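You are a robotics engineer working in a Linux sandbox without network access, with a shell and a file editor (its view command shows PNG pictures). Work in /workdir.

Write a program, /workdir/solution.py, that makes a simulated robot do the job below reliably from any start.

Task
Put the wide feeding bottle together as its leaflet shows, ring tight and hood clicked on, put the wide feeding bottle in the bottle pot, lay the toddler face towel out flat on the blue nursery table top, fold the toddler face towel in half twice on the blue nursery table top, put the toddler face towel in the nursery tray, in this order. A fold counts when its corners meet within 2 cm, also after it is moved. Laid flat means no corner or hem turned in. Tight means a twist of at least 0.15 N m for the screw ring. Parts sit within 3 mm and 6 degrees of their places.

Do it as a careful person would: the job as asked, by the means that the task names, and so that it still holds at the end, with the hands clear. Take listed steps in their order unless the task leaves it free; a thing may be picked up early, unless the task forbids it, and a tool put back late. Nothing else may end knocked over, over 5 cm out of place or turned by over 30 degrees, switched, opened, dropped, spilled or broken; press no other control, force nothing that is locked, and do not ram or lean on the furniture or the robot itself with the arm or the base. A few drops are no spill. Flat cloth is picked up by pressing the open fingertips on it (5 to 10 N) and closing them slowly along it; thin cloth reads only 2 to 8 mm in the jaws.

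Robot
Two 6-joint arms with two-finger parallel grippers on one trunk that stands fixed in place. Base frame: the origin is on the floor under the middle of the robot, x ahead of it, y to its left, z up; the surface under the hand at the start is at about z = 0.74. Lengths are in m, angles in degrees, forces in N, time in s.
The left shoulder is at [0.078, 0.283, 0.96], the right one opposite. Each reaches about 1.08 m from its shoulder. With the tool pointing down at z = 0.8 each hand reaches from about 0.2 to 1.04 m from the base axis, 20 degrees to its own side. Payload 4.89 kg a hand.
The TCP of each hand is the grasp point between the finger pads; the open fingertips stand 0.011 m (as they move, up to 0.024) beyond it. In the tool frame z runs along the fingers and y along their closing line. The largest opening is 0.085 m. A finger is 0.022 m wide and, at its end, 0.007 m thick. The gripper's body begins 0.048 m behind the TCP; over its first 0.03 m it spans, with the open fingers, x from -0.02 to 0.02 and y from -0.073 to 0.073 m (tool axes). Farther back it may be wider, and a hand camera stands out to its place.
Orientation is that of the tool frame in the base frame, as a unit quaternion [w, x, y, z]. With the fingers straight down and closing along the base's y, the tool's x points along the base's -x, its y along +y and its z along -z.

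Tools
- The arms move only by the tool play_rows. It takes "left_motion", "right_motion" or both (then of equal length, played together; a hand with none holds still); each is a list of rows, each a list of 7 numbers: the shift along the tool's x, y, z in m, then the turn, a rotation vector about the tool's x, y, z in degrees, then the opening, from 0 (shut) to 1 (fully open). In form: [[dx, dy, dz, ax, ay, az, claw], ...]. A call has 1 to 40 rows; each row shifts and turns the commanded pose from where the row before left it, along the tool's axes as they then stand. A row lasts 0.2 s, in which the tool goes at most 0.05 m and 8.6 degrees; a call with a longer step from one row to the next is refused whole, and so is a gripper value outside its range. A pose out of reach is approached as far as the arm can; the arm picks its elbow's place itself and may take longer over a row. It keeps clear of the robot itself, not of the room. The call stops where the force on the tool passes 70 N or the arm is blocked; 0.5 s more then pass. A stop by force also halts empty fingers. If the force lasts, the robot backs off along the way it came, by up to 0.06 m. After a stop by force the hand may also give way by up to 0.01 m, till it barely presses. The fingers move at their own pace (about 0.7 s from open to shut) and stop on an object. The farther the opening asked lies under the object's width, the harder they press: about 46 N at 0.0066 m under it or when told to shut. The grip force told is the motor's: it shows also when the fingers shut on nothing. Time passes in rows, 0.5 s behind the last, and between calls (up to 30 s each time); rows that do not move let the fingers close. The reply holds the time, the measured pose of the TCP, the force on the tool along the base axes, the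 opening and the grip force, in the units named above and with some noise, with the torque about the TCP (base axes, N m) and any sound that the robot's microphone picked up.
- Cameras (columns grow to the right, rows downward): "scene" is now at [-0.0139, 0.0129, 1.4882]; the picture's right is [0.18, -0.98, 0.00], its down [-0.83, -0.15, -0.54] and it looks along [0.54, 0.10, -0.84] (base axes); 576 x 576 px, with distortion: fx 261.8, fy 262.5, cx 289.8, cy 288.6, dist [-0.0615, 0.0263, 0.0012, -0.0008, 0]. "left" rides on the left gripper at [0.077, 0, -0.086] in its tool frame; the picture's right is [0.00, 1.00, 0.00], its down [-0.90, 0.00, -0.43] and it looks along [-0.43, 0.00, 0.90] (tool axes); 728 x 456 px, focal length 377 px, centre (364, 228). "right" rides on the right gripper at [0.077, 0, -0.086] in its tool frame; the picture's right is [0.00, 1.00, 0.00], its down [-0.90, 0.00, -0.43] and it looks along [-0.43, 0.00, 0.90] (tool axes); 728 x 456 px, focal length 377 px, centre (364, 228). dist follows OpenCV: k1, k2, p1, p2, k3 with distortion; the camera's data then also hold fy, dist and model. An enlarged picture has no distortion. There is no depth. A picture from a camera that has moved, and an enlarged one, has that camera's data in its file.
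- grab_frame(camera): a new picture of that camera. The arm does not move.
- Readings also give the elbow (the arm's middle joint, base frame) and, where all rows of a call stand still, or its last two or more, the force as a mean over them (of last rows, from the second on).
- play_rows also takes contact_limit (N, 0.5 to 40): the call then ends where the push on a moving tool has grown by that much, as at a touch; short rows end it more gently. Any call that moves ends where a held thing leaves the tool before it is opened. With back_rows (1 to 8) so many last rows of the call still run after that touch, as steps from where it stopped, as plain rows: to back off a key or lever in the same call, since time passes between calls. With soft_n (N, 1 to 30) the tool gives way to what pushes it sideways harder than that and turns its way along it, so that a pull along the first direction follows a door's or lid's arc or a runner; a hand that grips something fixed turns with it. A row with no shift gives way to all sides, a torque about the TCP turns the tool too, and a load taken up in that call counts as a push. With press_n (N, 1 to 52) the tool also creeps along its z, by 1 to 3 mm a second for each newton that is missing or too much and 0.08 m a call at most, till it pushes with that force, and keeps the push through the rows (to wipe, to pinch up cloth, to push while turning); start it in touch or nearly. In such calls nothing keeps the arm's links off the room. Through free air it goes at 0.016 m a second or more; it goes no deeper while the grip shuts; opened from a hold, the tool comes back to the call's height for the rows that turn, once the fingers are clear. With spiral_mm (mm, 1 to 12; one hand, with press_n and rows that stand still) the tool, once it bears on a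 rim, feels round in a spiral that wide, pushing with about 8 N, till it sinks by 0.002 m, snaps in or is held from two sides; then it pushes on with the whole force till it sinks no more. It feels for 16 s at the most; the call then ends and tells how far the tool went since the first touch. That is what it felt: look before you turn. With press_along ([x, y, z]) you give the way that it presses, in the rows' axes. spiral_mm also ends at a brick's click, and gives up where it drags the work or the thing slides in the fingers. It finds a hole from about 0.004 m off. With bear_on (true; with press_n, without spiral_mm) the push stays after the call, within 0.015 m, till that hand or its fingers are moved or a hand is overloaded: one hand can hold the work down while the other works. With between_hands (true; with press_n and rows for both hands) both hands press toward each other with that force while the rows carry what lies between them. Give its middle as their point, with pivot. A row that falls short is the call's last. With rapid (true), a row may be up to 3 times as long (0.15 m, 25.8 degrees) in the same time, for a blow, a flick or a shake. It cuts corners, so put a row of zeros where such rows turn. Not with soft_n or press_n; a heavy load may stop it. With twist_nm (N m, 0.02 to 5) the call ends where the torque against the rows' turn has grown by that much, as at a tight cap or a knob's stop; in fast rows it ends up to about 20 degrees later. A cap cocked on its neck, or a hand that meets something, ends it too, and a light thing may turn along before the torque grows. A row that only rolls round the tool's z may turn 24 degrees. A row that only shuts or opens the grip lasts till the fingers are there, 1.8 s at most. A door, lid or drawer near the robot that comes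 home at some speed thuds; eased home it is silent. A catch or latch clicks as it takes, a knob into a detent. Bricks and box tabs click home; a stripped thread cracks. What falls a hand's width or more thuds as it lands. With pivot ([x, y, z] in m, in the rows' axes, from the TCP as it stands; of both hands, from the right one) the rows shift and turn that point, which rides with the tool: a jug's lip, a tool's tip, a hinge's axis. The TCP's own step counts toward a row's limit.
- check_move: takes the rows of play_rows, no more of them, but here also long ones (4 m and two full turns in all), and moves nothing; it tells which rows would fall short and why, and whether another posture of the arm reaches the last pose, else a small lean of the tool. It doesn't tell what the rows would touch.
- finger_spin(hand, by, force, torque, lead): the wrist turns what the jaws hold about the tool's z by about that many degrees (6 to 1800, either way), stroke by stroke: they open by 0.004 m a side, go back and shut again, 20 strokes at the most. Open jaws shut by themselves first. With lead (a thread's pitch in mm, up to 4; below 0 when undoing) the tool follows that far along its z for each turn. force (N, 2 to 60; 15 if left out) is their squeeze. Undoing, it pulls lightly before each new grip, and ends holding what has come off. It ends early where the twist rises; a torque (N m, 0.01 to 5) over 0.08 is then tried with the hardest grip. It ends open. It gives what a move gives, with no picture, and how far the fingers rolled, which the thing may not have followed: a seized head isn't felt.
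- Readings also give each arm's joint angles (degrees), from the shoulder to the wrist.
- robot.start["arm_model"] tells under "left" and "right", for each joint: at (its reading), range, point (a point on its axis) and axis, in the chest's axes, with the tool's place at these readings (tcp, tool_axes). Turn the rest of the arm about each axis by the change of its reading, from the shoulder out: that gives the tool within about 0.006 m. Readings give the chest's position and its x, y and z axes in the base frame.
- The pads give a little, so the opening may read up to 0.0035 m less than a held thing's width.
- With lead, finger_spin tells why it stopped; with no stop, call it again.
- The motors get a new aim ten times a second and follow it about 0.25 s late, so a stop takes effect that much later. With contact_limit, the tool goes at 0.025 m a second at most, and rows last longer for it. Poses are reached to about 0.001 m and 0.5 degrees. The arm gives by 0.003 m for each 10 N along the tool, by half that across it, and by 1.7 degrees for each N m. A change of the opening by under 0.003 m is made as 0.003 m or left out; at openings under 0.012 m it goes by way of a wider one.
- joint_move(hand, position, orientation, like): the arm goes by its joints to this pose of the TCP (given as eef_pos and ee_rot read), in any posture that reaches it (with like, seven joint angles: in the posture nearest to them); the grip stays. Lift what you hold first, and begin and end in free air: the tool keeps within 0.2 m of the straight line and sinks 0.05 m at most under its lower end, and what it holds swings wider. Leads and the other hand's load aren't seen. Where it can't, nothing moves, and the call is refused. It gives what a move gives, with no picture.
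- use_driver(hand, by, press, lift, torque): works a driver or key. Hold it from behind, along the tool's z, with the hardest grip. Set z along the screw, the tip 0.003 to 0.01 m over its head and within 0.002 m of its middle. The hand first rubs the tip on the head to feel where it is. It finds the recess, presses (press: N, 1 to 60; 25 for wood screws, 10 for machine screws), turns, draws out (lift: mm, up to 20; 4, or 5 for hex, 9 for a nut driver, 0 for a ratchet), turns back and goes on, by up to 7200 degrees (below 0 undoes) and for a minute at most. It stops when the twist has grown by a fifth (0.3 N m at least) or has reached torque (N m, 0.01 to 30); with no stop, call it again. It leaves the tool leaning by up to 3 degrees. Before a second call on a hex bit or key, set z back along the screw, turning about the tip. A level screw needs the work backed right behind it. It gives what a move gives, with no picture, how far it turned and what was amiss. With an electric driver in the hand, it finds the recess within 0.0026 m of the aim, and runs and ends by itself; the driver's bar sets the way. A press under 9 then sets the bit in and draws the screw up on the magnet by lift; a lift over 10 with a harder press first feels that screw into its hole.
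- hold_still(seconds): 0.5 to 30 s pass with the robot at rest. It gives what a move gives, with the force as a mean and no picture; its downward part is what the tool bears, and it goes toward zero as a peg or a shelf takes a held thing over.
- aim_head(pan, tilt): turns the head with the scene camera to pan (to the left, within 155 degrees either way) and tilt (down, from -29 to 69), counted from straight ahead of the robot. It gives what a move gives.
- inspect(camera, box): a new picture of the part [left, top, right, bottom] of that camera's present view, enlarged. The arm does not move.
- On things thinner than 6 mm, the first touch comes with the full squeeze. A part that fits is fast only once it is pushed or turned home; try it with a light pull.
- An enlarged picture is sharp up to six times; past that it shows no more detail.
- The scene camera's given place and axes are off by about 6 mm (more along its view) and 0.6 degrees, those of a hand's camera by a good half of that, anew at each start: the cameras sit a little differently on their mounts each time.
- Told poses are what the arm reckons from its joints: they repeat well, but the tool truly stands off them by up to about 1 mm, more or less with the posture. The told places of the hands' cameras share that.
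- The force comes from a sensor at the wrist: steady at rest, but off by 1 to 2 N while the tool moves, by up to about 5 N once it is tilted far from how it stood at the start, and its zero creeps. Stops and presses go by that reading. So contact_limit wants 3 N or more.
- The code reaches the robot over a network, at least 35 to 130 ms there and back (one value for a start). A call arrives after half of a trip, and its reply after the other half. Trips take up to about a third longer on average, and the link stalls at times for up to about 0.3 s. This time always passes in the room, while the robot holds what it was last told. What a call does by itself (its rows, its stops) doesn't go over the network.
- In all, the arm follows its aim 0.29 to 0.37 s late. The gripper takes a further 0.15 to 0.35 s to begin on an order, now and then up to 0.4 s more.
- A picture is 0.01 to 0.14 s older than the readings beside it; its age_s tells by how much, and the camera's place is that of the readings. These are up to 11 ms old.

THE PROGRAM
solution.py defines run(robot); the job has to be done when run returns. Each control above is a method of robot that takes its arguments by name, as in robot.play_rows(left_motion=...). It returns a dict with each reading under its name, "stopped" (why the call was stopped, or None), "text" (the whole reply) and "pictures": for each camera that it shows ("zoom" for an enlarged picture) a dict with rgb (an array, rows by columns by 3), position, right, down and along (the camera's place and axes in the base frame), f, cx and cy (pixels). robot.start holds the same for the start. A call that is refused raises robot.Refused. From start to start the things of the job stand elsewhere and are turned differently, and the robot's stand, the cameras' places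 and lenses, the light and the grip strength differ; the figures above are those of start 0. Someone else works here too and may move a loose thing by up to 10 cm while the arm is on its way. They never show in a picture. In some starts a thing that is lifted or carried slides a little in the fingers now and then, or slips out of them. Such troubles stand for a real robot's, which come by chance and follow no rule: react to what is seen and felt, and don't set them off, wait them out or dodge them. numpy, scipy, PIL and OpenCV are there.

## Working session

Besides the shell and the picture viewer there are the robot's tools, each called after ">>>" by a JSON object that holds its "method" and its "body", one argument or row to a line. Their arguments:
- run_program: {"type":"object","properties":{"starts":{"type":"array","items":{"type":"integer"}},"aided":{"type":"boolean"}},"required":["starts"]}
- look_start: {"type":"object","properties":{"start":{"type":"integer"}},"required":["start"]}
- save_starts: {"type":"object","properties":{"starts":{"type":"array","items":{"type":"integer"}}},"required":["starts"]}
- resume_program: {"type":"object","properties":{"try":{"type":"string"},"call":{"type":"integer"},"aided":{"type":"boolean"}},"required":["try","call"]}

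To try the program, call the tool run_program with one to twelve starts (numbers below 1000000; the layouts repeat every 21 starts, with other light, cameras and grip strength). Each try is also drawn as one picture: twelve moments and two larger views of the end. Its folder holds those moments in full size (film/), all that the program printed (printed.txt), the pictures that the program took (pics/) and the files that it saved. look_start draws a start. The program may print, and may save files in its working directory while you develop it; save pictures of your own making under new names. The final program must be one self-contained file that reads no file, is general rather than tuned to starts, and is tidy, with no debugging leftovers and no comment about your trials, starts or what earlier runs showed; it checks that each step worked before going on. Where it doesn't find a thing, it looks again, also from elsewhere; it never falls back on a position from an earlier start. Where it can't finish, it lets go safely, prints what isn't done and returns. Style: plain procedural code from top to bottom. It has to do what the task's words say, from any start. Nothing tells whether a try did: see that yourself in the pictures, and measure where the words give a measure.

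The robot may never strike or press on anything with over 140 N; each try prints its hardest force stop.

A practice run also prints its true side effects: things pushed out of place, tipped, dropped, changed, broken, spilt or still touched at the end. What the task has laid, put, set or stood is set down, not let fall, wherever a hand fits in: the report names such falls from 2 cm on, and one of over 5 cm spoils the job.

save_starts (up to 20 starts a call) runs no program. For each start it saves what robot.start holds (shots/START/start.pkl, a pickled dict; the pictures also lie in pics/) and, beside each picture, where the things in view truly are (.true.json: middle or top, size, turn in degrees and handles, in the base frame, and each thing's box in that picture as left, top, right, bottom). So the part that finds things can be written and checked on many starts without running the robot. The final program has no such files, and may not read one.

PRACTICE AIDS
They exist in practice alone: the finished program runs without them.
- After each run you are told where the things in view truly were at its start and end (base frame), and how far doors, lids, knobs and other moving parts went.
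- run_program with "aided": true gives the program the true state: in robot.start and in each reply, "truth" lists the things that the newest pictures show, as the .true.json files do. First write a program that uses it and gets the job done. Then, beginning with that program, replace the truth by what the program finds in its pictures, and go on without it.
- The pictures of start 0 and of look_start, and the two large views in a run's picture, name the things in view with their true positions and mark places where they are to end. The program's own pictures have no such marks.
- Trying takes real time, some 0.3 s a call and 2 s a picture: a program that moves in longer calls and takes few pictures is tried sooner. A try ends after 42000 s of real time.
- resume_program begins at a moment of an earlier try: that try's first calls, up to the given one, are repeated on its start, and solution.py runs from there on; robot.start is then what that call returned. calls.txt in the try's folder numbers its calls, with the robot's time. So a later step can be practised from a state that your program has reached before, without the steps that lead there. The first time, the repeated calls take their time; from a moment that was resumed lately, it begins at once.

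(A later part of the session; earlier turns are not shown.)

```bash
cd /workdir; cat dev/s1_head.py dev/s3_move.py
```

```text
"""Assembles the feeding bottle and stands it in its pot, then spreads the towel, folds it twice and trays it."""
from itertools import cycle, product

import cv2
import numpy as np
from scipy.ndimage import gaussian_filter1d, minimum_filter1d
from scipy.spatial.transform import Rotation

TABLE = 0.74
TABLE_DEPTH = 0.73
TABLE_THICK = 0.036
HANDS = ('left', 'right')
SIDE = {'left': 1, 'right': -1}
SHOULDER = {'left': np.array([0.02, 0.29]), 'right': np.array([0.02, -0.29])}
ARM_BASE = {'left': np.array([0.06, 0.42]), 'right': np.array([0.06, -0.42])}
FULLY_OPEN = 0.085
FINGERS_DOWN = np.diag([-1.0, 1.0, -1.0])
TRAVEL = 0.925
AHEAD = np.array([0.65, 0.0])
MEETING = np.array([0.55, -0.05, 0.98])    # where both hands work on one part

# Hues as (log red/green, log blue/green), counted from the hue of the table top.
HUES = {'table': (0, 0), 'white': (0.21, -0.17), 'beige': (0.27, -0.32), 'yellow': (0.40, -0.78),
        'green': (-0.38, -0.50), 'blue': (-0.33, 0.31), 'pink': (0.75, 0.10), 'purple': (0.42, 0.42)}
# How much each hue speaks for a thing.
LOOKS = {'bottle': {'beige': 1, 'white': 0.7}, 'sleeve': {'green': 1}, 'vent': {'blue': 1}, 'teat': {'yellow': 1},
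         'ring': {'pink': 1}, 'hood': {'white': 1}, 'pot': {'purple': 1}, 'tray': {'white': 1, 'beige': 1},
         'basket': {'green': 1, 'yellow': 1}, 'leaflet': {'white': 1, 'beige': 1, 'green': 1, 'pink': 1}}
# Round things by their profile of (height, radius); oblong things by half length, half width and height.
ROUND = {
    'bottle': [(0, 0.028), (0.011, 0.028), (0.078, 0.025), (0.105, 0.018)],
    'sleeve': [(0, 0.0285), (0.032, 0.029)],
    'vent': [(0, 0.0135), (0.013, 0.018), (0.016, 0.018), (0.021, 0.009)],
    'teat': [(0, 0.016), (0.003, 0.017), (0.036, 0.005), (0.040, 0.003)],
    'ring': [(0, 0.0245), (0.010, 0.025), (0.022, 0.0225)],
    'hood': [(0, 0.024), (0.022, 0.025), (0.052, 0.0125)],
    'pot': [(0, 0.036), (0.060, 0.040)],
}
OBLONG = {'leaflet': (0.0, 0.210, 0.265), 'tray': (0.110, 0.105, 0.035), 'basket': (0.125, 0.110, 0.045)}
LEAFLET_LEAN = 0.5

# For each part, in the leaflet's order: the height of the grasp point over its foot, the gap to come with, the gap
# that centres it, what the jaws read when they hold it, and the height of its foot on the standing bottle.
PARTS = {
    'bottle': {'hold': 0.110, 'wide': 0.074, 'snug': 0.033, 'reads': (0.031, 0.041)},
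    'sleeve': {'hold': 0.024, 'wide': 0.078, 'snug': 0.054, 'reads': (0.015, 0.046), 'seat': 0.011},
    'vent': {'hold': 0.032, 'wide': 0.056, 'snug': 0.033, 'reads': (0.031, 0.039), 'seat': 0.0925},
    'teat': {'hold': 0.034, 'wide': 0.050, 'snug': 0.020, 'reads': (0.008, 0.026), 'seat': 0.110},
    'ring': {'hold': 0.022, 'wide': 0.070, 'snug': 0.046, 'reads': (0.044, 0.053), 'seat': 0.100},
    'hood': {'hold': 0.034, 'wide': 0.070, 'snug': 0.046, 'reads': (0.044, 0.053), 'seat': 0.107},
}
SLIDE = 0.03            # how far a part may have slid down in the jaws
PITCH = 0.003
THREAD = 750            # how far the ring turns from the start of its thread until it is tight

TOWEL = (0.265, 0.332)
CLOTH = TABLE + 0.003   # the top of one layer
HANG = 1.17             # the height at which two hands hold the towel clear of the table
HIGH = 1.43             # the height at which one hand holds it while the other takes its lowest tip
HANDS_APART = 0.142
PINCH_GAP = 0.065
INSET = 0.018           # how far from the side hem a corner is pinched
FLAP = 0.045            # how much of the hem is gathered in the jaws
LANDS = 0.03            # how far beyond the hand that hem comes to lie when it is let go
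PUSHED_OUT = 0.024      # how far the second fold pushes its inner layer out beyond the outer one
TO_CREASE = {'left': 0.134, 'right': 0.128}    # from the near hem to the far side of the first fold, while it is held
MEET = 0.02             # how close the corners of a fold have to lie
LIMITS = MEET + np.array([-0.001, -0.001, -0.001, 0, 0, 0.002, 0.005, 0.03])    # what passes, attempt by attempt
PATIENCE = 2200         # the time after which the towel is not spread again

READING = {}    # the newest readings
AIM = {}        # for each hand, what it was last told: x, y, z, yaw, tilt, lean and the gap of the jaws
PLACE = {}      # for each thing that stands on the table: x, y and yaw
SCENE = {}      # the head camera's last picture and its offset, and the extent of the table top
HELD = {}       # for each hand that holds a part: its name and the height of the grasp point over its foot
MOUNTED = []    # the parts that are on the bottle


class GiveUp(Exception):
    """A step could not be done."""


# ---------------------------------------------------------------- moving

def tool_axes(pose):
    return Rotation.from_euler('ZYX', pose[3:6], degrees=True).as_matrix() @ FINGERS_DOWN


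def tcp(hand):
    return np.array(READING[hand + '_eef_pos'], float)


def jaws(hand):
    return READING[hand + '_opening']


def measured_pose(hand, like):
    """The pose that the hand reads, with the whole turns of the yaw and the gap taken from a like pose."""
    axes = Rotation.from_quat(np.roll(READING[hand + '_ee_rot'], -1)).as_matrix()
    yaw, tilt, lean = Rotation.from_matrix(axes @ FINGERS_DOWN).as_euler('ZYX', degrees=True)
    return np.array([*tcp(hand), like[3] + (yaw - like[3] + 180) % 360 - 180, tilt, lean, like[6]])


def reach(hand, xy):
    return np.linalg.norm(np.asarray(xy)[..., :2] - ARM_BASE[hand], axis=-1)


def hand_for(xy):
    return 'right' if reach('right', xy) < max(0.85, reach('left', xy)) else 'left'


def to(xy=None, z=None, yaw=None, gap=None, tilt=0.0, lean=0.0, step=0.048, turn=8.2):
    """The end of one leg of a hand's way; what is left out stays as it is. Step and turn are the most for a row."""
    x, y, tilt, lean = (None,) * 4 if xy is None else (xy[0], xy[1], tilt, lean)
    return {'pose': np.array([x, y, z, yaw, tilt, lean, gap], float), 'step': step, 'turn': turn}


def from_the_side(hand, xy, z, yaw, short=0.0, **rest):
    """An end for a hand that points nearly level, from its own side, and stays that far short of a place."""
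    return to(xy[:2] - short * heading(-yaw * SIDE[hand]), z, -yaw * SIDE[hand], tilt=-80, **rest)


def ways_for(legs):
    """The poses, row by row, of the hands that the legs name; within a leg the hands keep time with each other."""
    ways = {hand: [AIM[hand]] for hand in HANDS if any(hand in leg for leg in legs)}
    for leg in legs:
        changes, count = {}, 1
        for hand, way in ways.items():
            end = leg.get(hand, to())
            change = changes[hand] = np.nan_to_num(end['pose'] - way[-1])
            count = max(count, np.linalg.norm(change[:3]) / end['step'], np.abs(change[3:6]).sum() / end['turn'])
        count = int(np.ceil(count - 1e-6))
        for hand, way in ways.items():
            start = way[-1]
            way += [start + changes[hand] * np.r_[[row / count] * 6, 1] for row in range(1, count + 1)]
    return ways


def row_between(before, after):
    axes = tool_axes(before)
    shift = axes.T @ (after[:3] - before[:3])
    turn = Rotation.from_matrix(axes.T @ tool_axes(after)).as_rotvec(degrees=True)
    if abs(turn[2]) > 8.5 and np.linalg.norm(shift) < 3e-4:
        shift[:2] = turn[:2] = 0
    return np.round([*shift, *turn, np.clip(after[6] / FULLY_OPEN, 0, 1)], 7).tolist()


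def keep_track(hand, way, stopped, press):
    """Works out where the commanded pose stands after a call, since the next rows count from there."""
    way = np.array(way)
    if stopped:
        fine = np.stack([np.interp(np.arange(0, len(way) - 0.99, 0.02), range(len(way)), part) for part in way.T], 1)
        misses = np.linalg.norm(fine[:, :3] - tcp(hand), axis=1)
        misses += np.abs((fine[:, 3] - measured_pose(hand, way[0])[3] + 180) % 360 - 180) * 0.001
        AIM[hand] = fine[misses.argmin()]
        AIM[hand][6] = way[max(1, int(np.ceil(misses.argmin() * 0.02)))][6]
    else:
        AIM[hand] = way[-1]
    now = measured_pose(hand, AIM[hand])
    astray = np.linalg.norm(now[:3] - AIM[hand][:3]) > 0.0025 or np.abs(now[3:6] - AIM[hand][3:6]).max() > 1.2
    moved = np.ptp(way[:, :3], axis=0).max() > 0
    if press:
        AIM[hand][2] = now[2] - 0.00044 * press
    elif stopped and ('measured' in stopped or astray):
        AIM[hand] = now
    elif moved and astray and np.linalg.norm(READING[hand + '_contact_force']) < 4:
        AIM[hand] = now


def play(robot, legs, **options):
    """Plays legs, each a dict of ends by hand. Gives the reason if the robot stopped early."""
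    ways = ways_for(legs)
    for first in range(0, len(next(iter(ways.values()))) - 1, 40):
        pieces = {hand: way[first:first + 41] for hand, way in ways.items()}
        rows = {hand + '_motion': [row_between(*pair) for pair in zip(piece, piece[1:])]
                for hand, piece in pieces.items()}
        READING.update(robot.play_rows(**rows, **options))
        if READING['stopped']:
            break
    for hand, piece in pieces.items():
        keep_track(hand, piece, READING['stopped'], options.get('press_n'))
    return READING['stopped']


def go(robot, hand, *ends, **options):
    return play(robot, [{hand: end} for end in ends], **options)


def line_up(robot, hand, xy, z=None):
    """Takes out what the hand's reading is still off from a place."""
    for _ in range(2):
        off = np.r_[xy, tcp(hand)[2] if z is None else z] - tcp(hand)
        if np.linalg.norm(off) > 0.0008:
            go(robot, hand, to(AIM[hand][:2] + off[:2], AIM[hand][2] + off[2]), to())


def rest_of(hand):
    return to((0.45, 0.52 * SIDE[hand]), 1.06, 0, step=0.1, turn=18)


def park(robot, hands=HANDS):
    """Takes empty hands up and aside, out of the other's way and of the head camera's view."""
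    hands = [hand for hand in hands if np.linalg.norm(AIM[hand][:3] - rest_of(hand)['pose'][:3]) > 0.02]
    low = {hand: to(z=TRAVEL) for hand in hands if AIM[hand][2] < TRAVEL - 0.005}
    if low:
        play(robot, [low])
    if hands:
        play(robot, [{hand: rest_of(hand) for hand in hands}], rapid=True)


def travel(robot, hand, xy, yaw, gap=None, z=TRAVEL):
    """Brings a hand over a place, high enough to clear everything on the table."""
    park(robot, [other for other in HANDS if other != hand])
    rise = [to(z=z)] if AIM[hand][2] < z - 0.005 else []
    if hand in HELD:
        return go(robot, hand, *rise, to(xy, z, yaw), to())
    return go(robot, hand, *rise, to(), to(xy, z, yaw, gap, step=0.09, turn=20), to(), rapid=True)


def let_go(robot, hands, gap=PINCH_GAP):
    """Opens the hands, draws them back along their fingers and lifts them."""
    outs = {hand: AIM[hand][:3] - 0.045 * tool_axes(AIM[hand])[:, 2] for hand in hands}
    play(robot, [{hand: to(gap=gap) for hand in hands},
                 {hand: to(out, out[2], tilt=AIM[hand][4], lean=AIM[hand][5], step=0.015) for hand, out in outs.items()},
                 {hand: to(out, max(out[2], TRAVEL)) for hand, out in outs.items()}])


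# ---------------------------------------------------------------- looking

def camera_shift(picture, hand):
    """How far a hand's camera sits off its given place, in the tool's axes, by where it shows the open finger pads."""
    edges = [((0.008, 0, 0.0105), (-0.008, 0, 0.0105), (0, -1, 0)), ((-0.011, 0, 0.005), (-0.011, 0, -0.018), (0, -1, 0)),
             ((0.011, 0.002, 0.009), (0.011, 0.006, 0.009), (0, 0, 1)), ((0.011, 0.007, 0.007), (0.011, 0.007, 0.002), (0, 1, 0))]
    rims = np.array([[np.linspace(first, last, 8) + (0, jaws(hand) / 2, 0) + way * np.array(out)
                      for first, last, out in edges] for way in (0.0007, -0.0007)]).reshape(2, -1, 3)
    axes = tool_axes(AIM[hand])
    rims = tcp(hand) + np.concatenate([rims, rims * (1, -1, 1)], 1) @ axes.T
    light = cv2.GaussianBlur(np.log(picture['rgb'].max(2) + np.float32(8)), (0, 0), 1.0)
    best = np.zeros(3)
    for step, count in ((0.001, 10), (0.00025, 5)):
        shifts = best + step * (np.indices((2 * count + 1,) * 3).reshape(3, -1).T - count)
        points = rims - (shifts @ axes.T)[:, None, None]
        at = np.round(pixels(picture, points[..., :2], points[..., 2:])).astype(int)
        outside, inside = np.moveaxis(light[at[..., 1].clip(0, len(light) - 1), at[..., 0]], 1, 0)
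        best = shifts[np.minimum(outside - inside, 0.6).sum(1).argmax()]
    return best


def hand_picture(robot, hand):
    picture = robot.grab_frame(camera=hand)['pictures'][hand]
    return dict(picture, position=picture['position'] + tool_axes(AIM[hand]) @ SCENE[hand])


def hand_view(robot, hand, centre=None, half=0.22, z=TABLE):
    return plan_view(hand_picture(robot, hand), tcp(hand)[:2] if centre is None else centre, half, 0.001, z)


def corrected(picture):
    return dict(picture, position=picture['position'] + np.r_[SCENE['offset'], 0])


def enlarged(robot, centre, half):
    """The head camera's enlarged picture of a square on the table."""
    picture = corrected(SCENE['picture'])
    at = pixels(picture, grid(centre, half, 2 * half).reshape(-1, 2), TABLE)
    side = min(np.ptp(at, axis=0).max(), len(picture['rgb']) - 2)
    low = np.clip((at.min(0) + at.max(0) - side) / 2, 0, len(picture['rgb']) - 1 - side)
    box = [int(value) for value in (*low, *(low + side))]
    return corrected(robot.inspect(camera='scene', box=box)['pictures']['zoom'])


def loose_things():
    return [name for name in ROUND if name not in MOUNTED and name not in [held[0] for held in HELD.values()]]


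def survey(robot):
    """Finds the table and the things on it with the head camera, and gives its view."""
    park(robot)
    SCENE['picture'] = robot.grab_frame(camera='scene')['pictures']['scene']
    view = plan_view(corrected(SCENE['picture']), AHEAD, 0.8, 0.002)
    if 'edge' not in SCENE:
        trace_table(view)
    for name in OBLONG:
        if name not in PLACE or outline_fit(view, name, PLACE[name][None, :2], PLACE[name][2:], blur=0.006)[0] < 0.3:
            fit, xy, yaw = find_anywhere(view, name)
            if fit > 0.35:
                PLACE[name] = np.r_[xy, yaw]
    between = [PLACE[name][:2] for name in ('tray', 'basket') if name in PLACE]
    middle = SCENE['middle'] = np.mean(between, 0) - (0.04, 0) if len(between) == 2 else AHEAD
    close = view if 'bottle' in MOUNTED else plan_view(enlarged(robot, middle - (0, 0.04), 0.36), middle, 0.5, 0.0015)
    for name in loose_things():
        fit, xy, _ = find_anywhere(close, name)
        if fit < 0.5 and close is not view:
            fit, xy, _ = max((fit, xy, 0), find_anywhere(view, name), key=lambda found: found[0])
        if fit > 0.4:
            PLACE[name] = np.r_[xy, 0]
    return view


def glance(robot, hand, wanted):
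    """Brings the places of the loose things that a hand's camera sees up to date; tells if the wanted one is there."""
    view = hand_view(robot, hand)
    seen = {}
    for name in loose_things():
        least = {'pot': 0.55 - 0.2 * ('bottle' in MOUNTED), 'bottle': 0.55 - 0.12 * ('ring' in MOUNTED)}.get(name, 0.55)
        fit, xy = find_near(view, name, PLACE[name][:2], 0.033) if name in PLACE else (0, None)
        if fit < least:
            fit, xy, _ = find_anywhere(view, name)
            fit -= 0.1
        if fit >= least:
            seen[name] = xy
    shifts = [xy - PLACE[name][:2] for name, xy in seen.items() if name in PLACE]
    shifts = [shift for shift in shifts if np.linalg.norm(shift) < 0.04]
    if shifts and not SCENE['offset'].any():
        SCENE['offset'] = np.median(shifts, 0) + 1e-9
        for place in [SCENE['edge'], SCENE['middle'], *PLACE.values()]:
            place[:2] += SCENE['offset']
    PLACE.update({name: np.r_[xy, 0] for name, xy in seen.items()})
    return wanted in seen


def viewpoints():
    back = PLACE['leaflet'][0] - 0.12 if 'leaflet' in PLACE else 0.55
    return np.array([(0, 0), (-0.22, 0), (-0.05, 0.25), (-0.22, 0.25), (-0.22, -0.28), (0, -0.28)]) + (back, 0)


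def find_pot(robot):
    """Looks for the pot with the head camera, and then from above with a hand."""
    if not HELD:
        survey(robot)
    for spot in viewpoints():
        hand = min(HELD or HANDS, key=lambda one: reach(one, spot))
        if 'pot' not in PLACE and reach(hand, spot) < 0.84:
            travel(robot, hand, spot, 0, FULLY_OPEN, 0.99)
            glance(robot, hand, 'pot')
    if 'pot' not in PLACE:
        raise GiveUp('the pot is not to be seen')


def find_part(robot, name):
    """Looks from above for a part that may have fallen over: where the head camera suggests, and then all over the
    table. Gives its pose, its middle and the way that its top points."""
    view = survey(robot)
    guesses = [PLACE.pop(name)[:2]] if name in PLACE else []
    doubts = {'standing': 0, 'lying': 0.025, 'inverted': {'vent': 0.025, 'ring': 0.025, 'hood': 0.3}.get(name, 1)}
    for spot in (*guesses, None, *viewpoints()):
        spot = find_anywhere(view, name, 'lying')[1] if spot is None else spot
        for _ in range(2):
            hand = hand_for(spot)
            if not 0.29 < reach(hand, spot) < 0.92:
                break
            travel(robot, hand, spot - (0.04, 0), 0, FULLY_OPEN, 0.95)
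            close = hand_view(robot, hand)
            fit, xy, top, pose = max([(*find_anywhere(close, name, pose), pose) for pose in doubts],
                                     key=lambda found: found[0] - doubts[found[3]])
            if fit > (0.42 if np.linalg.norm(xy - spot) < 0.05 else 0.7):
                return pose, xy, top
            if fit < 0.35:
                break
            spot = xy
    raise GiveUp(f'the {name} is not to be seen')
```

```bash
cd /workdir; cat dev/s2_vision.py
```

```text
# ---------------------------------------------------------------- pictures

def unit(vector):
    return np.asarray(vector, float) / max(np.linalg.norm(vector), 1e-9)


def heading(degrees):
    angle = np.radians(degrees)
    return np.stack([np.cos(angle), np.sin(angle)], -1)


def across(vector):
    return np.array([-vector[1], vector[0]])


def bearing(vector):
    return np.degrees(np.arctan2(vector[1], vector[0]))


def turned(points, degrees):
    cos, sin = heading(degrees)
    return np.asarray(points) @ np.array([[cos, sin], [-sin, cos]])


def grid(centre, half, cell):
    steps = np.arange(-half, half + cell / 2, cell)
    return np.stack(np.meshgrid(centre[0] + steps, centre[1] + steps, indexing='ij'), -1)


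def pixels(picture, xy, z):
    """Where the points xy at the height z lie in the picture."""
    xy = np.asarray(xy, float)
    ray = np.concatenate([xy, np.broadcast_to(z, xy.shape[:-1] + (1,))], -1) - picture['position']
    depth = np.maximum(ray @ picture['along'], 1e-3)
    x, y = ray @ picture['right'] / depth, ray @ picture['down'] / depth
    if 'dist' in picture:
        k1, k2, p1, p2 = picture['dist'][:4]
        r = x * x + y * y
        gain = 1 + k1 * r + k2 * r * r
        x, y = x * gain + 2 * p1 * x * y + p2 * (r + 2 * x * x), y * gain + p1 * (r + 2 * y * y) + 2 * p2 * x * y
    return np.stack([picture['cx'] + picture['f'] * x, picture['cy'] + picture.get('fy', picture['f']) * y], -1)


def smoothed(picture):
    return cv2.GaussianBlur(picture['rgb'].astype(np.float32), (0, 0), 0.8)


def towel_coloured(rgb):
    red, green, blue = np.moveaxis(rgb, -1, 0)
    mask = (red - blue > 0.3 * (red + blue) + 3) & (red > 0.95 * green) & (green > 0.55 * red)
    return cv2.morphologyEx(mask.astype(np.uint8), cv2.MORPH_OPEN, np.ones((3, 3), np.uint8))


def plan_view(picture, centre, half, cell, z=TABLE):
    """The picture laid out on a level plane (rows along x, columns along y), each cell named by its hue."""
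    at = pixels(picture, grid(centre, half, cell), z).astype(np.float32)
    rgb = cv2.remap(smoothed(picture), at[..., 0], at[..., 1], cv2.INTER_LINEAR)
    logs = np.log(rgb + 2)
    hue = logs[..., ::2] - logs[..., 1:2]
    green = rgb[..., 1]
    seen = green > 0
    if not seen.any():
        raise GiveUp('a camera shows nothing of the table')
    blueness = hue[..., 1] - hue[..., 0]
    lit = seen & (green >= 0.5 * np.percentile(green[seen], 70))
    table = lit & (np.abs(blueness - np.percentile(blueness[lit], 88, method='nearest')) < 0.13)
    hue -= np.median(hue[table], 0)
    light = logs[..., 1] - np.median(logs[table, 1])
    label = np.argmin([np.square(hue - np.float32(own)).sum(-1) for own in HUES.values()], 0)
    label[~seen | (np.isin(label, (1, 2)) & (light < -0.65))] = -1
    return {'label': label, 'light': light, 'cloth': towel_coloured(rgb), 'corner': np.asarray(centre[:2]) - half,
            'cell': cell, 'eye': picture['position']}


def mask_of(view, weights):
    return np.float32([weights.get(hue, 0) for hue in HUES] + [0])[view['label']]


def sample(view, image, xy):
    """The values of an image that has the cells of the view, at the points xy."""
    cells = np.round((np.asarray(xy) - view['corner']) / view['cell']).astype(int)
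    return image[np.clip(cells[..., 0], 0, image.shape[0] - 1), np.clip(cells[..., 1], 0, image.shape[1] - 1)]


def lying_circles(name):
    """Circles of points round a thing that lies on its side, its middle over the origin and its top toward x: those
    that span it, and five more in between."""
    top = height_of(name)
    hull = cv2.convexHull(np.float32([*ROUND[name], (0, 0), (top, 0)]))[:, 0].tolist()
    hull = np.array(sorted(point for point in hull if point[1] > 0))
    heights = np.r_[hull[:, 0], top * np.linspace(0.1, 0.9, 5)]
    radii = np.interp(heights, *hull.T)
    rims = radii[:, None, None] * heading(np.arange(0, 360, 30))
    circles = np.insert(rims, 0, heights[:, None] - top / 2, axis=2)
    circles = circles @ Rotation.from_euler('y', np.arctan2(radii[-3] - radii[-4], top / 5)).as_matrix()
    return np.split(circles - (0, 0, circles[..., 2].min()), [len(hull)])


def outline_model(name, pose):
    """Outward normals round a thing and, for each, the points (x, y, height) that may make its outline there."""
    normals = heading(np.arange(0, 360, 12))
    if pose == 'lying':
        spanning, between = lying_circles(name)
        edge = [(normal, np.concatenate(spanning)) for normal in normals]
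        edge += [((0, side), np.tile(circle, (len(spanning), 1))) for side in (-1, 1) for circle in between]
    elif name in ROUND:
        top = height_of(name) * (pose == 'inverted')
        edge = [(normal, [(*normal * radius, abs(top - height)) for height, radius in ROUND[name]]) for normal in normals]
    elif name == 'leaflet':
        width = OBLONG[name][1]
        edge = [((-1, 0), [(0, y, 0)]) for y in np.linspace(-0.95, 0.95, 16) * width]
        edge += [((0, side), [(LEAFLET_LEAN * z, side * width, z)]) for side in (-1, 1)
                 for z in (0.01, 0.02, 0.03, 0.04, 0.05)]
    else:
        length, width, height = OBLONG[name]
        rim = [((side, 0), (side * length, part * width)) for side in (-1, 1) for part in np.linspace(-0.8, 0.8, 7)]
        rim += [((0, side), (part * length, side * width)) for side in (-1, 1) for part in np.linspace(-0.8, 0.8, 7)]
        edge = [(normal, [(*xy, height), (*(np.array(xy) - 0.005 * np.array(normal)), 0)]) for normal, xy in rim]
    return np.array([normal for normal, _ in edge], float), np.array([points for _, points in edge])


def outline_fit(view, name, spots, yaws=(0,), lift=0.0, blur=0.002, pose='standing'):
    """The spot and yaw at which the thing's outline best parts its own hues from the rest, and how well (0 to 1)."""
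    own = cv2.GaussianBlur(mask_of(view, LOOKS[name]), (0, 0), 0.7 * blur / view['cell'])
    normals, points = outline_model(name, pose)
    eye = view['eye']
    stretch = ((eye[2] - TABLE) / (eye[2] - TABLE - lift - points[..., 2]))[..., None]
    best = (-1.0, spots[0], 0)
    for yaw in yaws:
        out = turned(normals, yaw)
        shadow = eye[:2] + (spots[:, None, None] + turned(points[..., :2], yaw) - eye[:2]) * stretch
        outermost = np.argmax((shadow * out[:, None]).sum(-1), -1)
        edge = np.take_along_axis(shadow, outermost[..., None, None], 2)[:, :, 0]
        score = (sample(view, own, edge - blur * out) - sample(view, own, edge + blur * out)).mean(1)
        score += 0.25 * (sample(view, own, edge - 2.5 * blur * out) - sample(view, own, edge + 2.5 * blur * out)).mean(1)
        if score.max() / 1.1 > best[0]:
            best = (score.max() / 1.1, spots[score.argmax()], yaw)
    return best


def find_in(view, name, spots, yaws=(0,), lift=0.0, step=0.004, blur=0.002, pose='standing'):
    """Looks for a thing at the given spots, which lie a step apart; gives how well it fits, its place and its yaw."""
    if len(spots) == 0:
        return 0.0, np.zeros(2), 0
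    _, xy, yaw = outline_fit(view, name, spots, yaws, lift, max(step, blur), pose)
    yaws = yaw + np.arange(-6, 7, 1.5) if len(yaws) > 1 else yaws
    return outline_fit(view, name, grid(xy, 1.5 * step, step / 6).reshape(-1, 2), yaws, lift, blur, pose)


def gap_to(name, xy):
    """How far the points xy lie outside the footprint of a thing; behind the leaflet's foot counts as inside."""
    offset = turned(np.asarray(xy) - PLACE[name][:2], -PLACE[name][2])
    if name in ROUND:
        return np.linalg.norm(offset, axis=-1) - max(radius for _, radius in ROUND[name])
    beyond = np.abs(offset) - OBLONG[name][:2]
    if name == 'leaflet':
        beyond[..., 0] = -offset[..., 0]
    return np.linalg.norm(np.maximum(beyond, 0), axis=-1) + np.minimum(beyond.max(-1), 0)


def height_of(name):
    name = 'bottle' if name == 'pot' and 'bottle' in MOUNTED else name
    return max(height for height, _ in ROUND[name]) if name in ROUND else OBLONG[name][2]


def inside_table(xy):
    """How far the points xy lie inside the front and back edges of the table top."""
    depth = (np.asarray(xy) - SCENE['edge'][:2]) @ heading(SCENE['edge'][2])
    return np.minimum(depth, TABLE_DEPTH - depth)


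def trace_table(view):
    """Finds the table's front edge from the line where its front face parts from what lies before it."""
    top = cv2.blur(mask_of(view, {'table': 1}), (3, 3))
    starts = np.stack(np.broadcast_arrays(np.arange(0.1, 0.6, 0.002), 0.0), -1)[:, None]
    best = (0.25, None)
    for yaw in np.arange(-15, 16):
        line = starts + np.linspace(-0.3, 0.3, 40)[:, None] * heading(yaw + 90)
        score = np.mean([sample(view, top, line + (step, 0)) - sample(view, top, line - (step, 0))
                         for step in (0.003, 0.008, 0.02)], (0, 2))
        if score.max() > best[0]:
            best = (score.max(), np.r_[starts[score.argmax(), 0], yaw])
    if best[1] is None:
        raise GiveUp('the table top is not in view')
    SCENE['edge'] = best[1]
    SCENE['edge'][0] += (best[1][0] - view['eye'][0]) * TABLE_THICK / (view['eye'][2] - TABLE)


def find_anywhere(view, name, pose='standing'):
    """Looks for a thing wherever it could stand: near its hues, on the table and not inside a larger thing."""
    half = view['cell'] * (len(view['label']) - 1) / 2
    step = 0.005 if name in ROUND else 0.012
    spots = grid(view['corner'] + half, half, step).reshape(-1, 2)
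    size = round((0.07 if name in ROUND else 0.3) / view['cell'])
    for weights, least in ((LOOKS[name], 0.02 if name in ROUND else 0.15), ({'table': 1}, 0.1)):
        spots = spots[sample(view, cv2.blur(mask_of(view, weights), (size, size)), spots) > least]
    spots = spots[inside_table(spots) > 0.012]
    for other in [*OBLONG, 'bottle'][:4 if name == 'hood' else 3]:
        if other != name and other in PLACE:
            spots = spots[gap_to(other, spots) > 0.012]
    if name in ROUND:
        yaws = np.arange(0, 360, 15 if pose == 'lying' else 360)
        return find_in(view, name, spots, yaws, step=step, blur=1.5 * view['cell'], pose=pose)
    yaws = np.arange(-24, 25, 6) if name == 'leaflet' else np.arange(-90, 90, 9)
    return find_in(view, name, spots, yaws, step=step, blur=0.004)


def find_near(view, name, xy, within=0.012, lift=0.0):
    return find_in(view, name, grid(xy, within, 0.003).reshape(-1, 2), lift=lift, step=0.003, blur=0.0015)[:2]
```

```bash
cd /workdir; sed -n 1,290p dev/s4_bottle.py
```

```text
# ---------------------------------------------------------------- the bottle

def room_at(xy, z, yaw, gap, but=()):
    """The least distance between a hand that points down and the things on the table."""
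    discs = [((0, side * across), radius, over) for side in (-1, 1) for across, radius, over in
             ((gap / 2 + 0.004, 0.012, -0.022), (gap / 2 + 0.016, 0.017, 0.012), (0.053, 0.022, 0.043))]
    discs += [((0, 0), 0.045, 0.07), ((-0.077, 0), 0.04, 0.055)]
    room = 1.0
    for offset, radius, over in discs:
        centre, height = xy + turned(offset, yaw), z + over - TABLE
        for name in PLACE:
            heap = 0.03 * (name == 'basket' and 'bottle' not in MOUNTED)
            if name not in but and height < height_of(name) + heap + 0.004:
                outside = gap_to(name, centre)
                spare = {'leaflet': LEAFLET_LEAN * height, 'pot': 0.011 * (height > 0.065),
                         'tray': max(0, -2 * outside - 0.005)}
                room = min(room, outside + spare.get(name, 0) - radius)
    return room


def grip_yaws(hand, name):
    """Two yaws at right angles between which the hand can roll round a part; the second is None without the room."""
    yaws = np.arange(-120, 121, 15)
    part = PARTS[name]
    rooms = np.array([room_at(PLACE[name][:2], TABLE + part['hold'], yaw, part['wide'], [name]) for yaw in yaws])
    sweeps = np.array([rooms[first:first + 7].min() for first in range(len(yaws) - 6)])
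    best = np.argmax(np.minimum(sweeps, 0.012) - 2e-5 * np.abs(yaws[:-6]))
    if sweeps[best] > 0.004 and hand == 'right':
        return yaws[best], yaws[best + 6]
    return yaws[np.argmax(np.minimum(rooms, 0.015) - 2e-5 * np.abs(yaws))], None


def free_spot(name, hand, near, sideways=False):
    """A place on the table, in reach of this hand and the right one, with room all round for the hand; with sideways,
    for one that comes nearly level from its own side."""
    spots = grid(SCENE['middle'], 0.35, 0.01).reshape(-1, 2)
    spots = spots[(inside_table(spots) > 0.07) & (np.maximum(reach(hand, spots), reach('right', spots)) < 0.8)
                  & (reach('right', spots) > 0.36)]
    if 'leaflet' in PLACE:
        spots = spots[(PLACE['leaflet'][:2] - spots) @ heading(PLACE['leaflet'][2]) > 0.07]
    if sideways:
        spots = spots[(spots[:, 1] * SIDE[hand] > -0.05) & (reach(hand, spots) > 0.45)]
    if len(spots) == 0:
        raise GiveUp('no part of the table top is in reach')
    room = np.zeros(len(spots))
    for other in PLACE:
        if other != name:
            tall = other == 'bottle' or name == 'bottle' and other in PARTS
            room = np.minimum(room, gap_to(other, spots) - (0.135 if tall and not sideways else 0.085))
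            for behind in (0.06, 0.11, 0.16)[:2 + (other == 'bottle')] if sideways else ():
                room = np.minimum(room, gap_to(other, spots + (0, behind * SIDE[hand])) - 0.08)
    return spots[np.argmax(room - 0.02 * np.linalg.norm(spots - near, axis=1))]


def holds(hand):
    least, most = PARTS[HELD[hand][0]]['reads']
    return least < jaws(hand) < most


def lose(robot, hand):
    """Forgets a part that is no longer properly in the jaws."""
    PLACE.pop(HELD.pop(hand)[0], None)
    go(robot, hand, to(gap=0.06))


def release(robot, hand, gap):
    HELD.pop(hand, None)
    go(robot, hand, to(gap=gap), to(z=AIM[hand][2] + 0.03, step=0.015), to(z=max(TRAVEL, AIM[hand][2] + 0.03)))


def carry(robot, hand, xy, yaw, over):
    """Takes the held part to a place, its foot at least that high over the table. Tells if it is still held."""
    start = AIM[hand][:2]
    way = start + np.linspace(0, 1, 30)[:, None] * (xy - start)
    passed = [height_of(name) + SLIDE + 0.005 for name in PLACE if name != 'leaflet' and gap_to(name, way).min() < 0.11]
    z = TABLE + HELD[hand][1] + max([over] + passed)
    park(robot, [other for other in HANDS if other != hand])
    rise = [to(z=min(z, AIM[hand][2] + 0.015), step=0.008), to(z=z, step=0.035)] if AIM[hand][2] < z else []
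    stopped = go(robot, hand, *rise, to(xy, z, yaw, step=0.04), to())
    if stopped and holds(hand):
        stopped = go(robot, hand, to(z=z), to(xy, z, yaw), to())
    if stopped or not holds(hand):
        lose(robot, hand)
    return hand in HELD


def set_down(robot, hand):
    """Stands the held part on a free spot of the table."""
    name, hold = HELD[hand]
    spot = free_spot(name, hand, AIM[hand][:2])
    if carry(robot, hand, spot, 0, SLIDE + 0.01):
        go(robot, hand, to(z=TABLE + hold + SLIDE))
        go(robot, hand, to(z=TABLE + hold - 0.004, step=0.004), contact_limit=4)
        PLACE[name] = np.r_[tcp(hand)[:2], 0]
        release(robot, hand, FULLY_OPEN if name == 'sleeve' else 0.07)


def take_fallen(robot, hand, name, xy, yaw, tilt, hold):
    """Shuts a hand on a fallen part, that high over the table, and lifts it. Tells if it has it."""
    gap = PARTS[name]['wide'] + 0.008
    travel(robot, hand, xy, yaw, gap, 0.95)
    go(robot, hand, to(xy, TABLE + hold + 0.07, tilt=tilt), to())
    go(robot, hand, to(z=TABLE + hold, step=0.005), contact_limit=5)
    if tcp(hand)[2] < TABLE + max(hold, 2 * ROUND[name][0][1]) + 0.007:
        go(robot, hand, to(gap=0))
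        if jaws(hand) > 0.004 and not go(robot, hand, to(z=AIM[hand][2] + 0.015, step=0.008), to(z=0.96, step=0.035)):
            return True
    let_go(robot, [hand], gap)
    return False


def turn_up(robot, name, top):
    """Takes a part that lies on its side with the hand's camera toward its top, tips the hand over and puts the part
    down on its foot. The bottle is taken by its top, since it would drop out of its sleeve."""
    hand, tall = hand_for(PLACE[name][:2]), name == 'bottle'
    ahead = bearing(PLACE[name][:2] - SHOULDER[hand])
    hold = PARTS[name]['hold'] - 0.012 if tall else height_of(name) / 2
    xy = PLACE[name][:2] + (hold - height_of(name) / 2 + 0.003) * heading(top)
    if take_fallen(robot, hand, name, xy, ahead + np.clip((top - ahead) % 360 - 180, -160, 160), -15, 0.027):
        spot = free_spot(name, hand, xy, True)
        yaw = bearing(spot - ARM_BASE[hand]) + 125 * SIDE[hand]
        if not go(robot, hand, to(spot, 0.98, yaw), to(spot, tilt=75 if tall else 60),
                  to(z=TABLE + hold + 0.05, step=0.03), to()):
            go(robot, hand, to(z=TABLE + max(hold - 0.02, 0.015), step=0.004), contact_limit=4)
        let_go(robot, [hand], FULLY_OPEN)


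def turn_over(robot, name):
    """Takes a part that stands on its head and hands it to the other hand, which comes at its top and sets it down."""
    giver = hand_for(PLACE[name][:2])
    taker, side, hold = HANDS[giver == 'left'], SIDE[giver], max(0.027, height_of(name) - 0.01)
    if take_fallen(robot, giver, name, PLACE[name][:2], grip_yaws(giver, name)[0], 0, hold):
        go(robot, giver, to(MEETING, MEETING[2], 30 * side), to(MEETING, lean=-86 * side), to())
        along = tool_axes(AIM[giver])[:, 2]
        top = MEETING + along * (hold - height_of(name) + PARTS[name]['hold'])
        near, far, away = top + 0.08 * along, top + 0.15 * along + (0, 0, 0.06), MEETING - 0.08 * along
        go(robot, taker, to(gap=FULLY_OPEN), *[from_the_side(taker, at, at[2], 120) for at in (far, near)], to())
        go(robot, taker, from_the_side(taker, top, top[2], 120, step=0.005), contact_limit=5)
        go(robot, taker, to(gap=0))
        go(robot, giver, to(gap=FULLY_OPEN), to(away, away[2], lean=-86 * side, step=0.02),
           to(away + (0, 0.12 * side, 0), 1.06))
        HELD[taker] = (name, PARTS[name]['hold'])
        set_down(robot, taker)


def stand_up(robot, name):
    """Finds a part and, if it has fallen over, stands it on its foot again."""
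    for askew in (0, 0, 15, -15, 0, 25, -25, 0):
        pose, xy, top = find_part(robot, name)
        PLACE[name] = np.r_[xy, 0]
        if pose == 'standing':
            return
        if pose == 'lying':
            turn_up(robot, name, top + askew)
        else:
            turn_over(robot, name)
        PLACE.pop(name, None)
    raise GiveUp(f'the {name} could not be stood up')


def close_on(robot, name, centred):
    """Finds a standing part and shuts a hand on it; with centred, from two sides in turn, which puts it on the
    hand's axis. Gives the hand and, if the part was centred, its place."""
    part = PARTS[name]
    hold = TABLE + part['hold'] + (0.004 if name == 'bottle' and 'teat' in MOUNTED else 0)
    for _ in range(6):
        if name not in PLACE:
            stand_up(robot, name)
        expected = PLACE[name][:2].copy()
        hand = hand_for(expected)
        travel(robot, hand, expected, grip_yaws(hand, name)[0], part['wide'], max(TRAVEL, hold + 0.095))
        if not glance(robot, hand, name):
            del PLACE[name]
            continue
        xy = PLACE[name][:2]
        if np.linalg.norm(xy - expected) > 0.045:
            continue
        first, second = grip_yaws(hand, name)
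        go(robot, hand, to(xy, yaw=first), to(z=max(hold + 0.02, 0.825, TABLE + height_of(name) + 0.025)))
        if go(robot, hand, to(z=hold, step=0.005), contact_limit=6):
            continue
        if find_near(hand_view(robot, hand, xy, 0.3), name, xy, 0.003)[0] < 0.2:
            continue
        line_up(robot, hand, tcp(hand)[:2], hold)
        place = None
        if centred and second is not None:
            go(robot, hand, to(gap=part['snug']))
            before, across = tcp(hand)[:2], heading(first + 90)
            go(robot, hand, to(gap=part['wide']), to(yaw=second, turn=23), to(), to(gap=0))
            place = tcp(hand)[:2] + across * ((before - tcp(hand)[:2]) @ across)
        else:
            go(robot, hand, to(gap=0))
        HELD[hand] = (name, tcp(hand)[2] - TABLE)
        if holds(hand):
            del PLACE[name]
            return hand, place
        release(robot, hand, part['wide'])
        del PLACE[name]
    raise GiveUp(f'the {name} could not be gripped')


def fetch(robot, name):
    """Takes a part centred in the right hand, first moving it to where that can be done. Gives its place."""
    for _ in range(4):
        hand, place = close_on(robot, name, True)
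        if place is not None:
            return place
        set_down(robot, hand)
    raise GiveUp(f'there is no room to centre the {name}')


def centre_bottle(robot):
    """Finds the bottle's axis by the fingers, which also lines up what lies on its neck."""
    PLACE['bottle'] = np.r_[fetch(robot, 'bottle'), 0]
    SCENE['axis'], SCENE['yaw'] = PLACE['bottle'][:2].copy(), AIM['right'][3]
    release(robot, 'right', PARTS['bottle']['wide'])


def stand_bottle_clear(robot):
    """Moves the bottle to where the hand can get at each of the other parts without touching it."""
    for _ in range(3):
        if 'bottle' not in PLACE:
            stand_up(robot, 'bottle')
        gaps = [gap_to(name, PLACE['bottle'][:2]) if name in PLACE else 0 for name in PARTS if name != 'bottle']
        if min(gaps) < 0.125 or reach('right', PLACE['bottle']) > 0.8:
            set_down(robot, close_on(robot, 'bottle', False)[0])
        if 'bottle' in PLACE:
            break
    centre_bottle(robot)


def bring_over_bottle(robot, name):
    """Fetches a part and holds it just over the bottle, on its axis, with the hand turned as it was when it found
    that axis. Gives the hand's place for that, or None."""
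    place, yaw = fetch(robot, name), SCENE['yaw']
    off = turned(place - tcp('right')[:2], yaw - AIM['right'][3])
    if 'bottle' not in PLACE or np.linalg.norm(PLACE['bottle'][:2] - SCENE['axis']) > 0.012:
        set_down(robot, 'right')
        centre_bottle(robot)
        return None
    target = SCENE['axis'] - off
    if not carry(robot, 'right', target, yaw, 0):
        return None
    if find_near(hand_view(robot, 'right'), 'bottle', SCENE['axis'], 0.003)[0] < 0.15:
        set_down(robot, 'right')
        del PLACE['bottle']
        centre_bottle(robot)
        return None
    line_up(robot, 'right', target)
    return target


def over_seat(name):
    """How far the foot of the part in the right hand is over its seat."""
    return tcp('right')[2] - HELD['right'][1] - TABLE - PARTS[name]['seat']


def rock(robot):
    """Rocks the held part round on its foot under a light push, so that a rim under it guides it to the middle."""
    xy = AIM['right'][:2]
    leans = [to(xy, tilt=tilt, lean=lean) for tilt, lean in 5 * heading(np.arange(0, 721, 45))]
    go(robot, 'right', *leans, to(xy), to(), press_n=5, pivot=[0, 0, float(HELD['right'][1])])


def lower_to_seat(robot, name, target, clear, slack):
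    """Lowers the held part by touch from that far over its seat; where it lands on a rim, it rocks it and then tries
    close by."""
    seat = TABLE + PARTS[name]['seat'] + HELD['right'][1]
    go(robot, 'right', to(z=seat + clear, step=0.005), contact_limit=4)
    for shift in [np.zeros(2), *(0.0012 * heading(np.arange(0, 360, 90))), *(0.0022 * heading(np.arange(45, 360, 90)))]:
        line_up(robot, 'right', target + shift)
        touched = go(robot, 'right', to(z=seat - 0.007, step=0.003), contact_limit=4)
        if not touched or not holds('right'):
            return False
        before = 1.0
        while slack < over_seat(name) < before - 0.0015:
            before = over_seat(name)
            rock(robot)
        if over_seat(name) < slack:
            return True
        go(robot, 'right', to(z=tcp('right')[2] + 0.003), to(), to())
    return False


def seen_on_bottle(robot, name):
    view = hand_view(robot, 'right')
    fit, xy = find_near(view, name, SCENE['axis'], 0.009, PARTS[name]['seat'])
    return fit > 0.35 and np.linalg.norm(xy - SCENE['axis']) < 0.009
```

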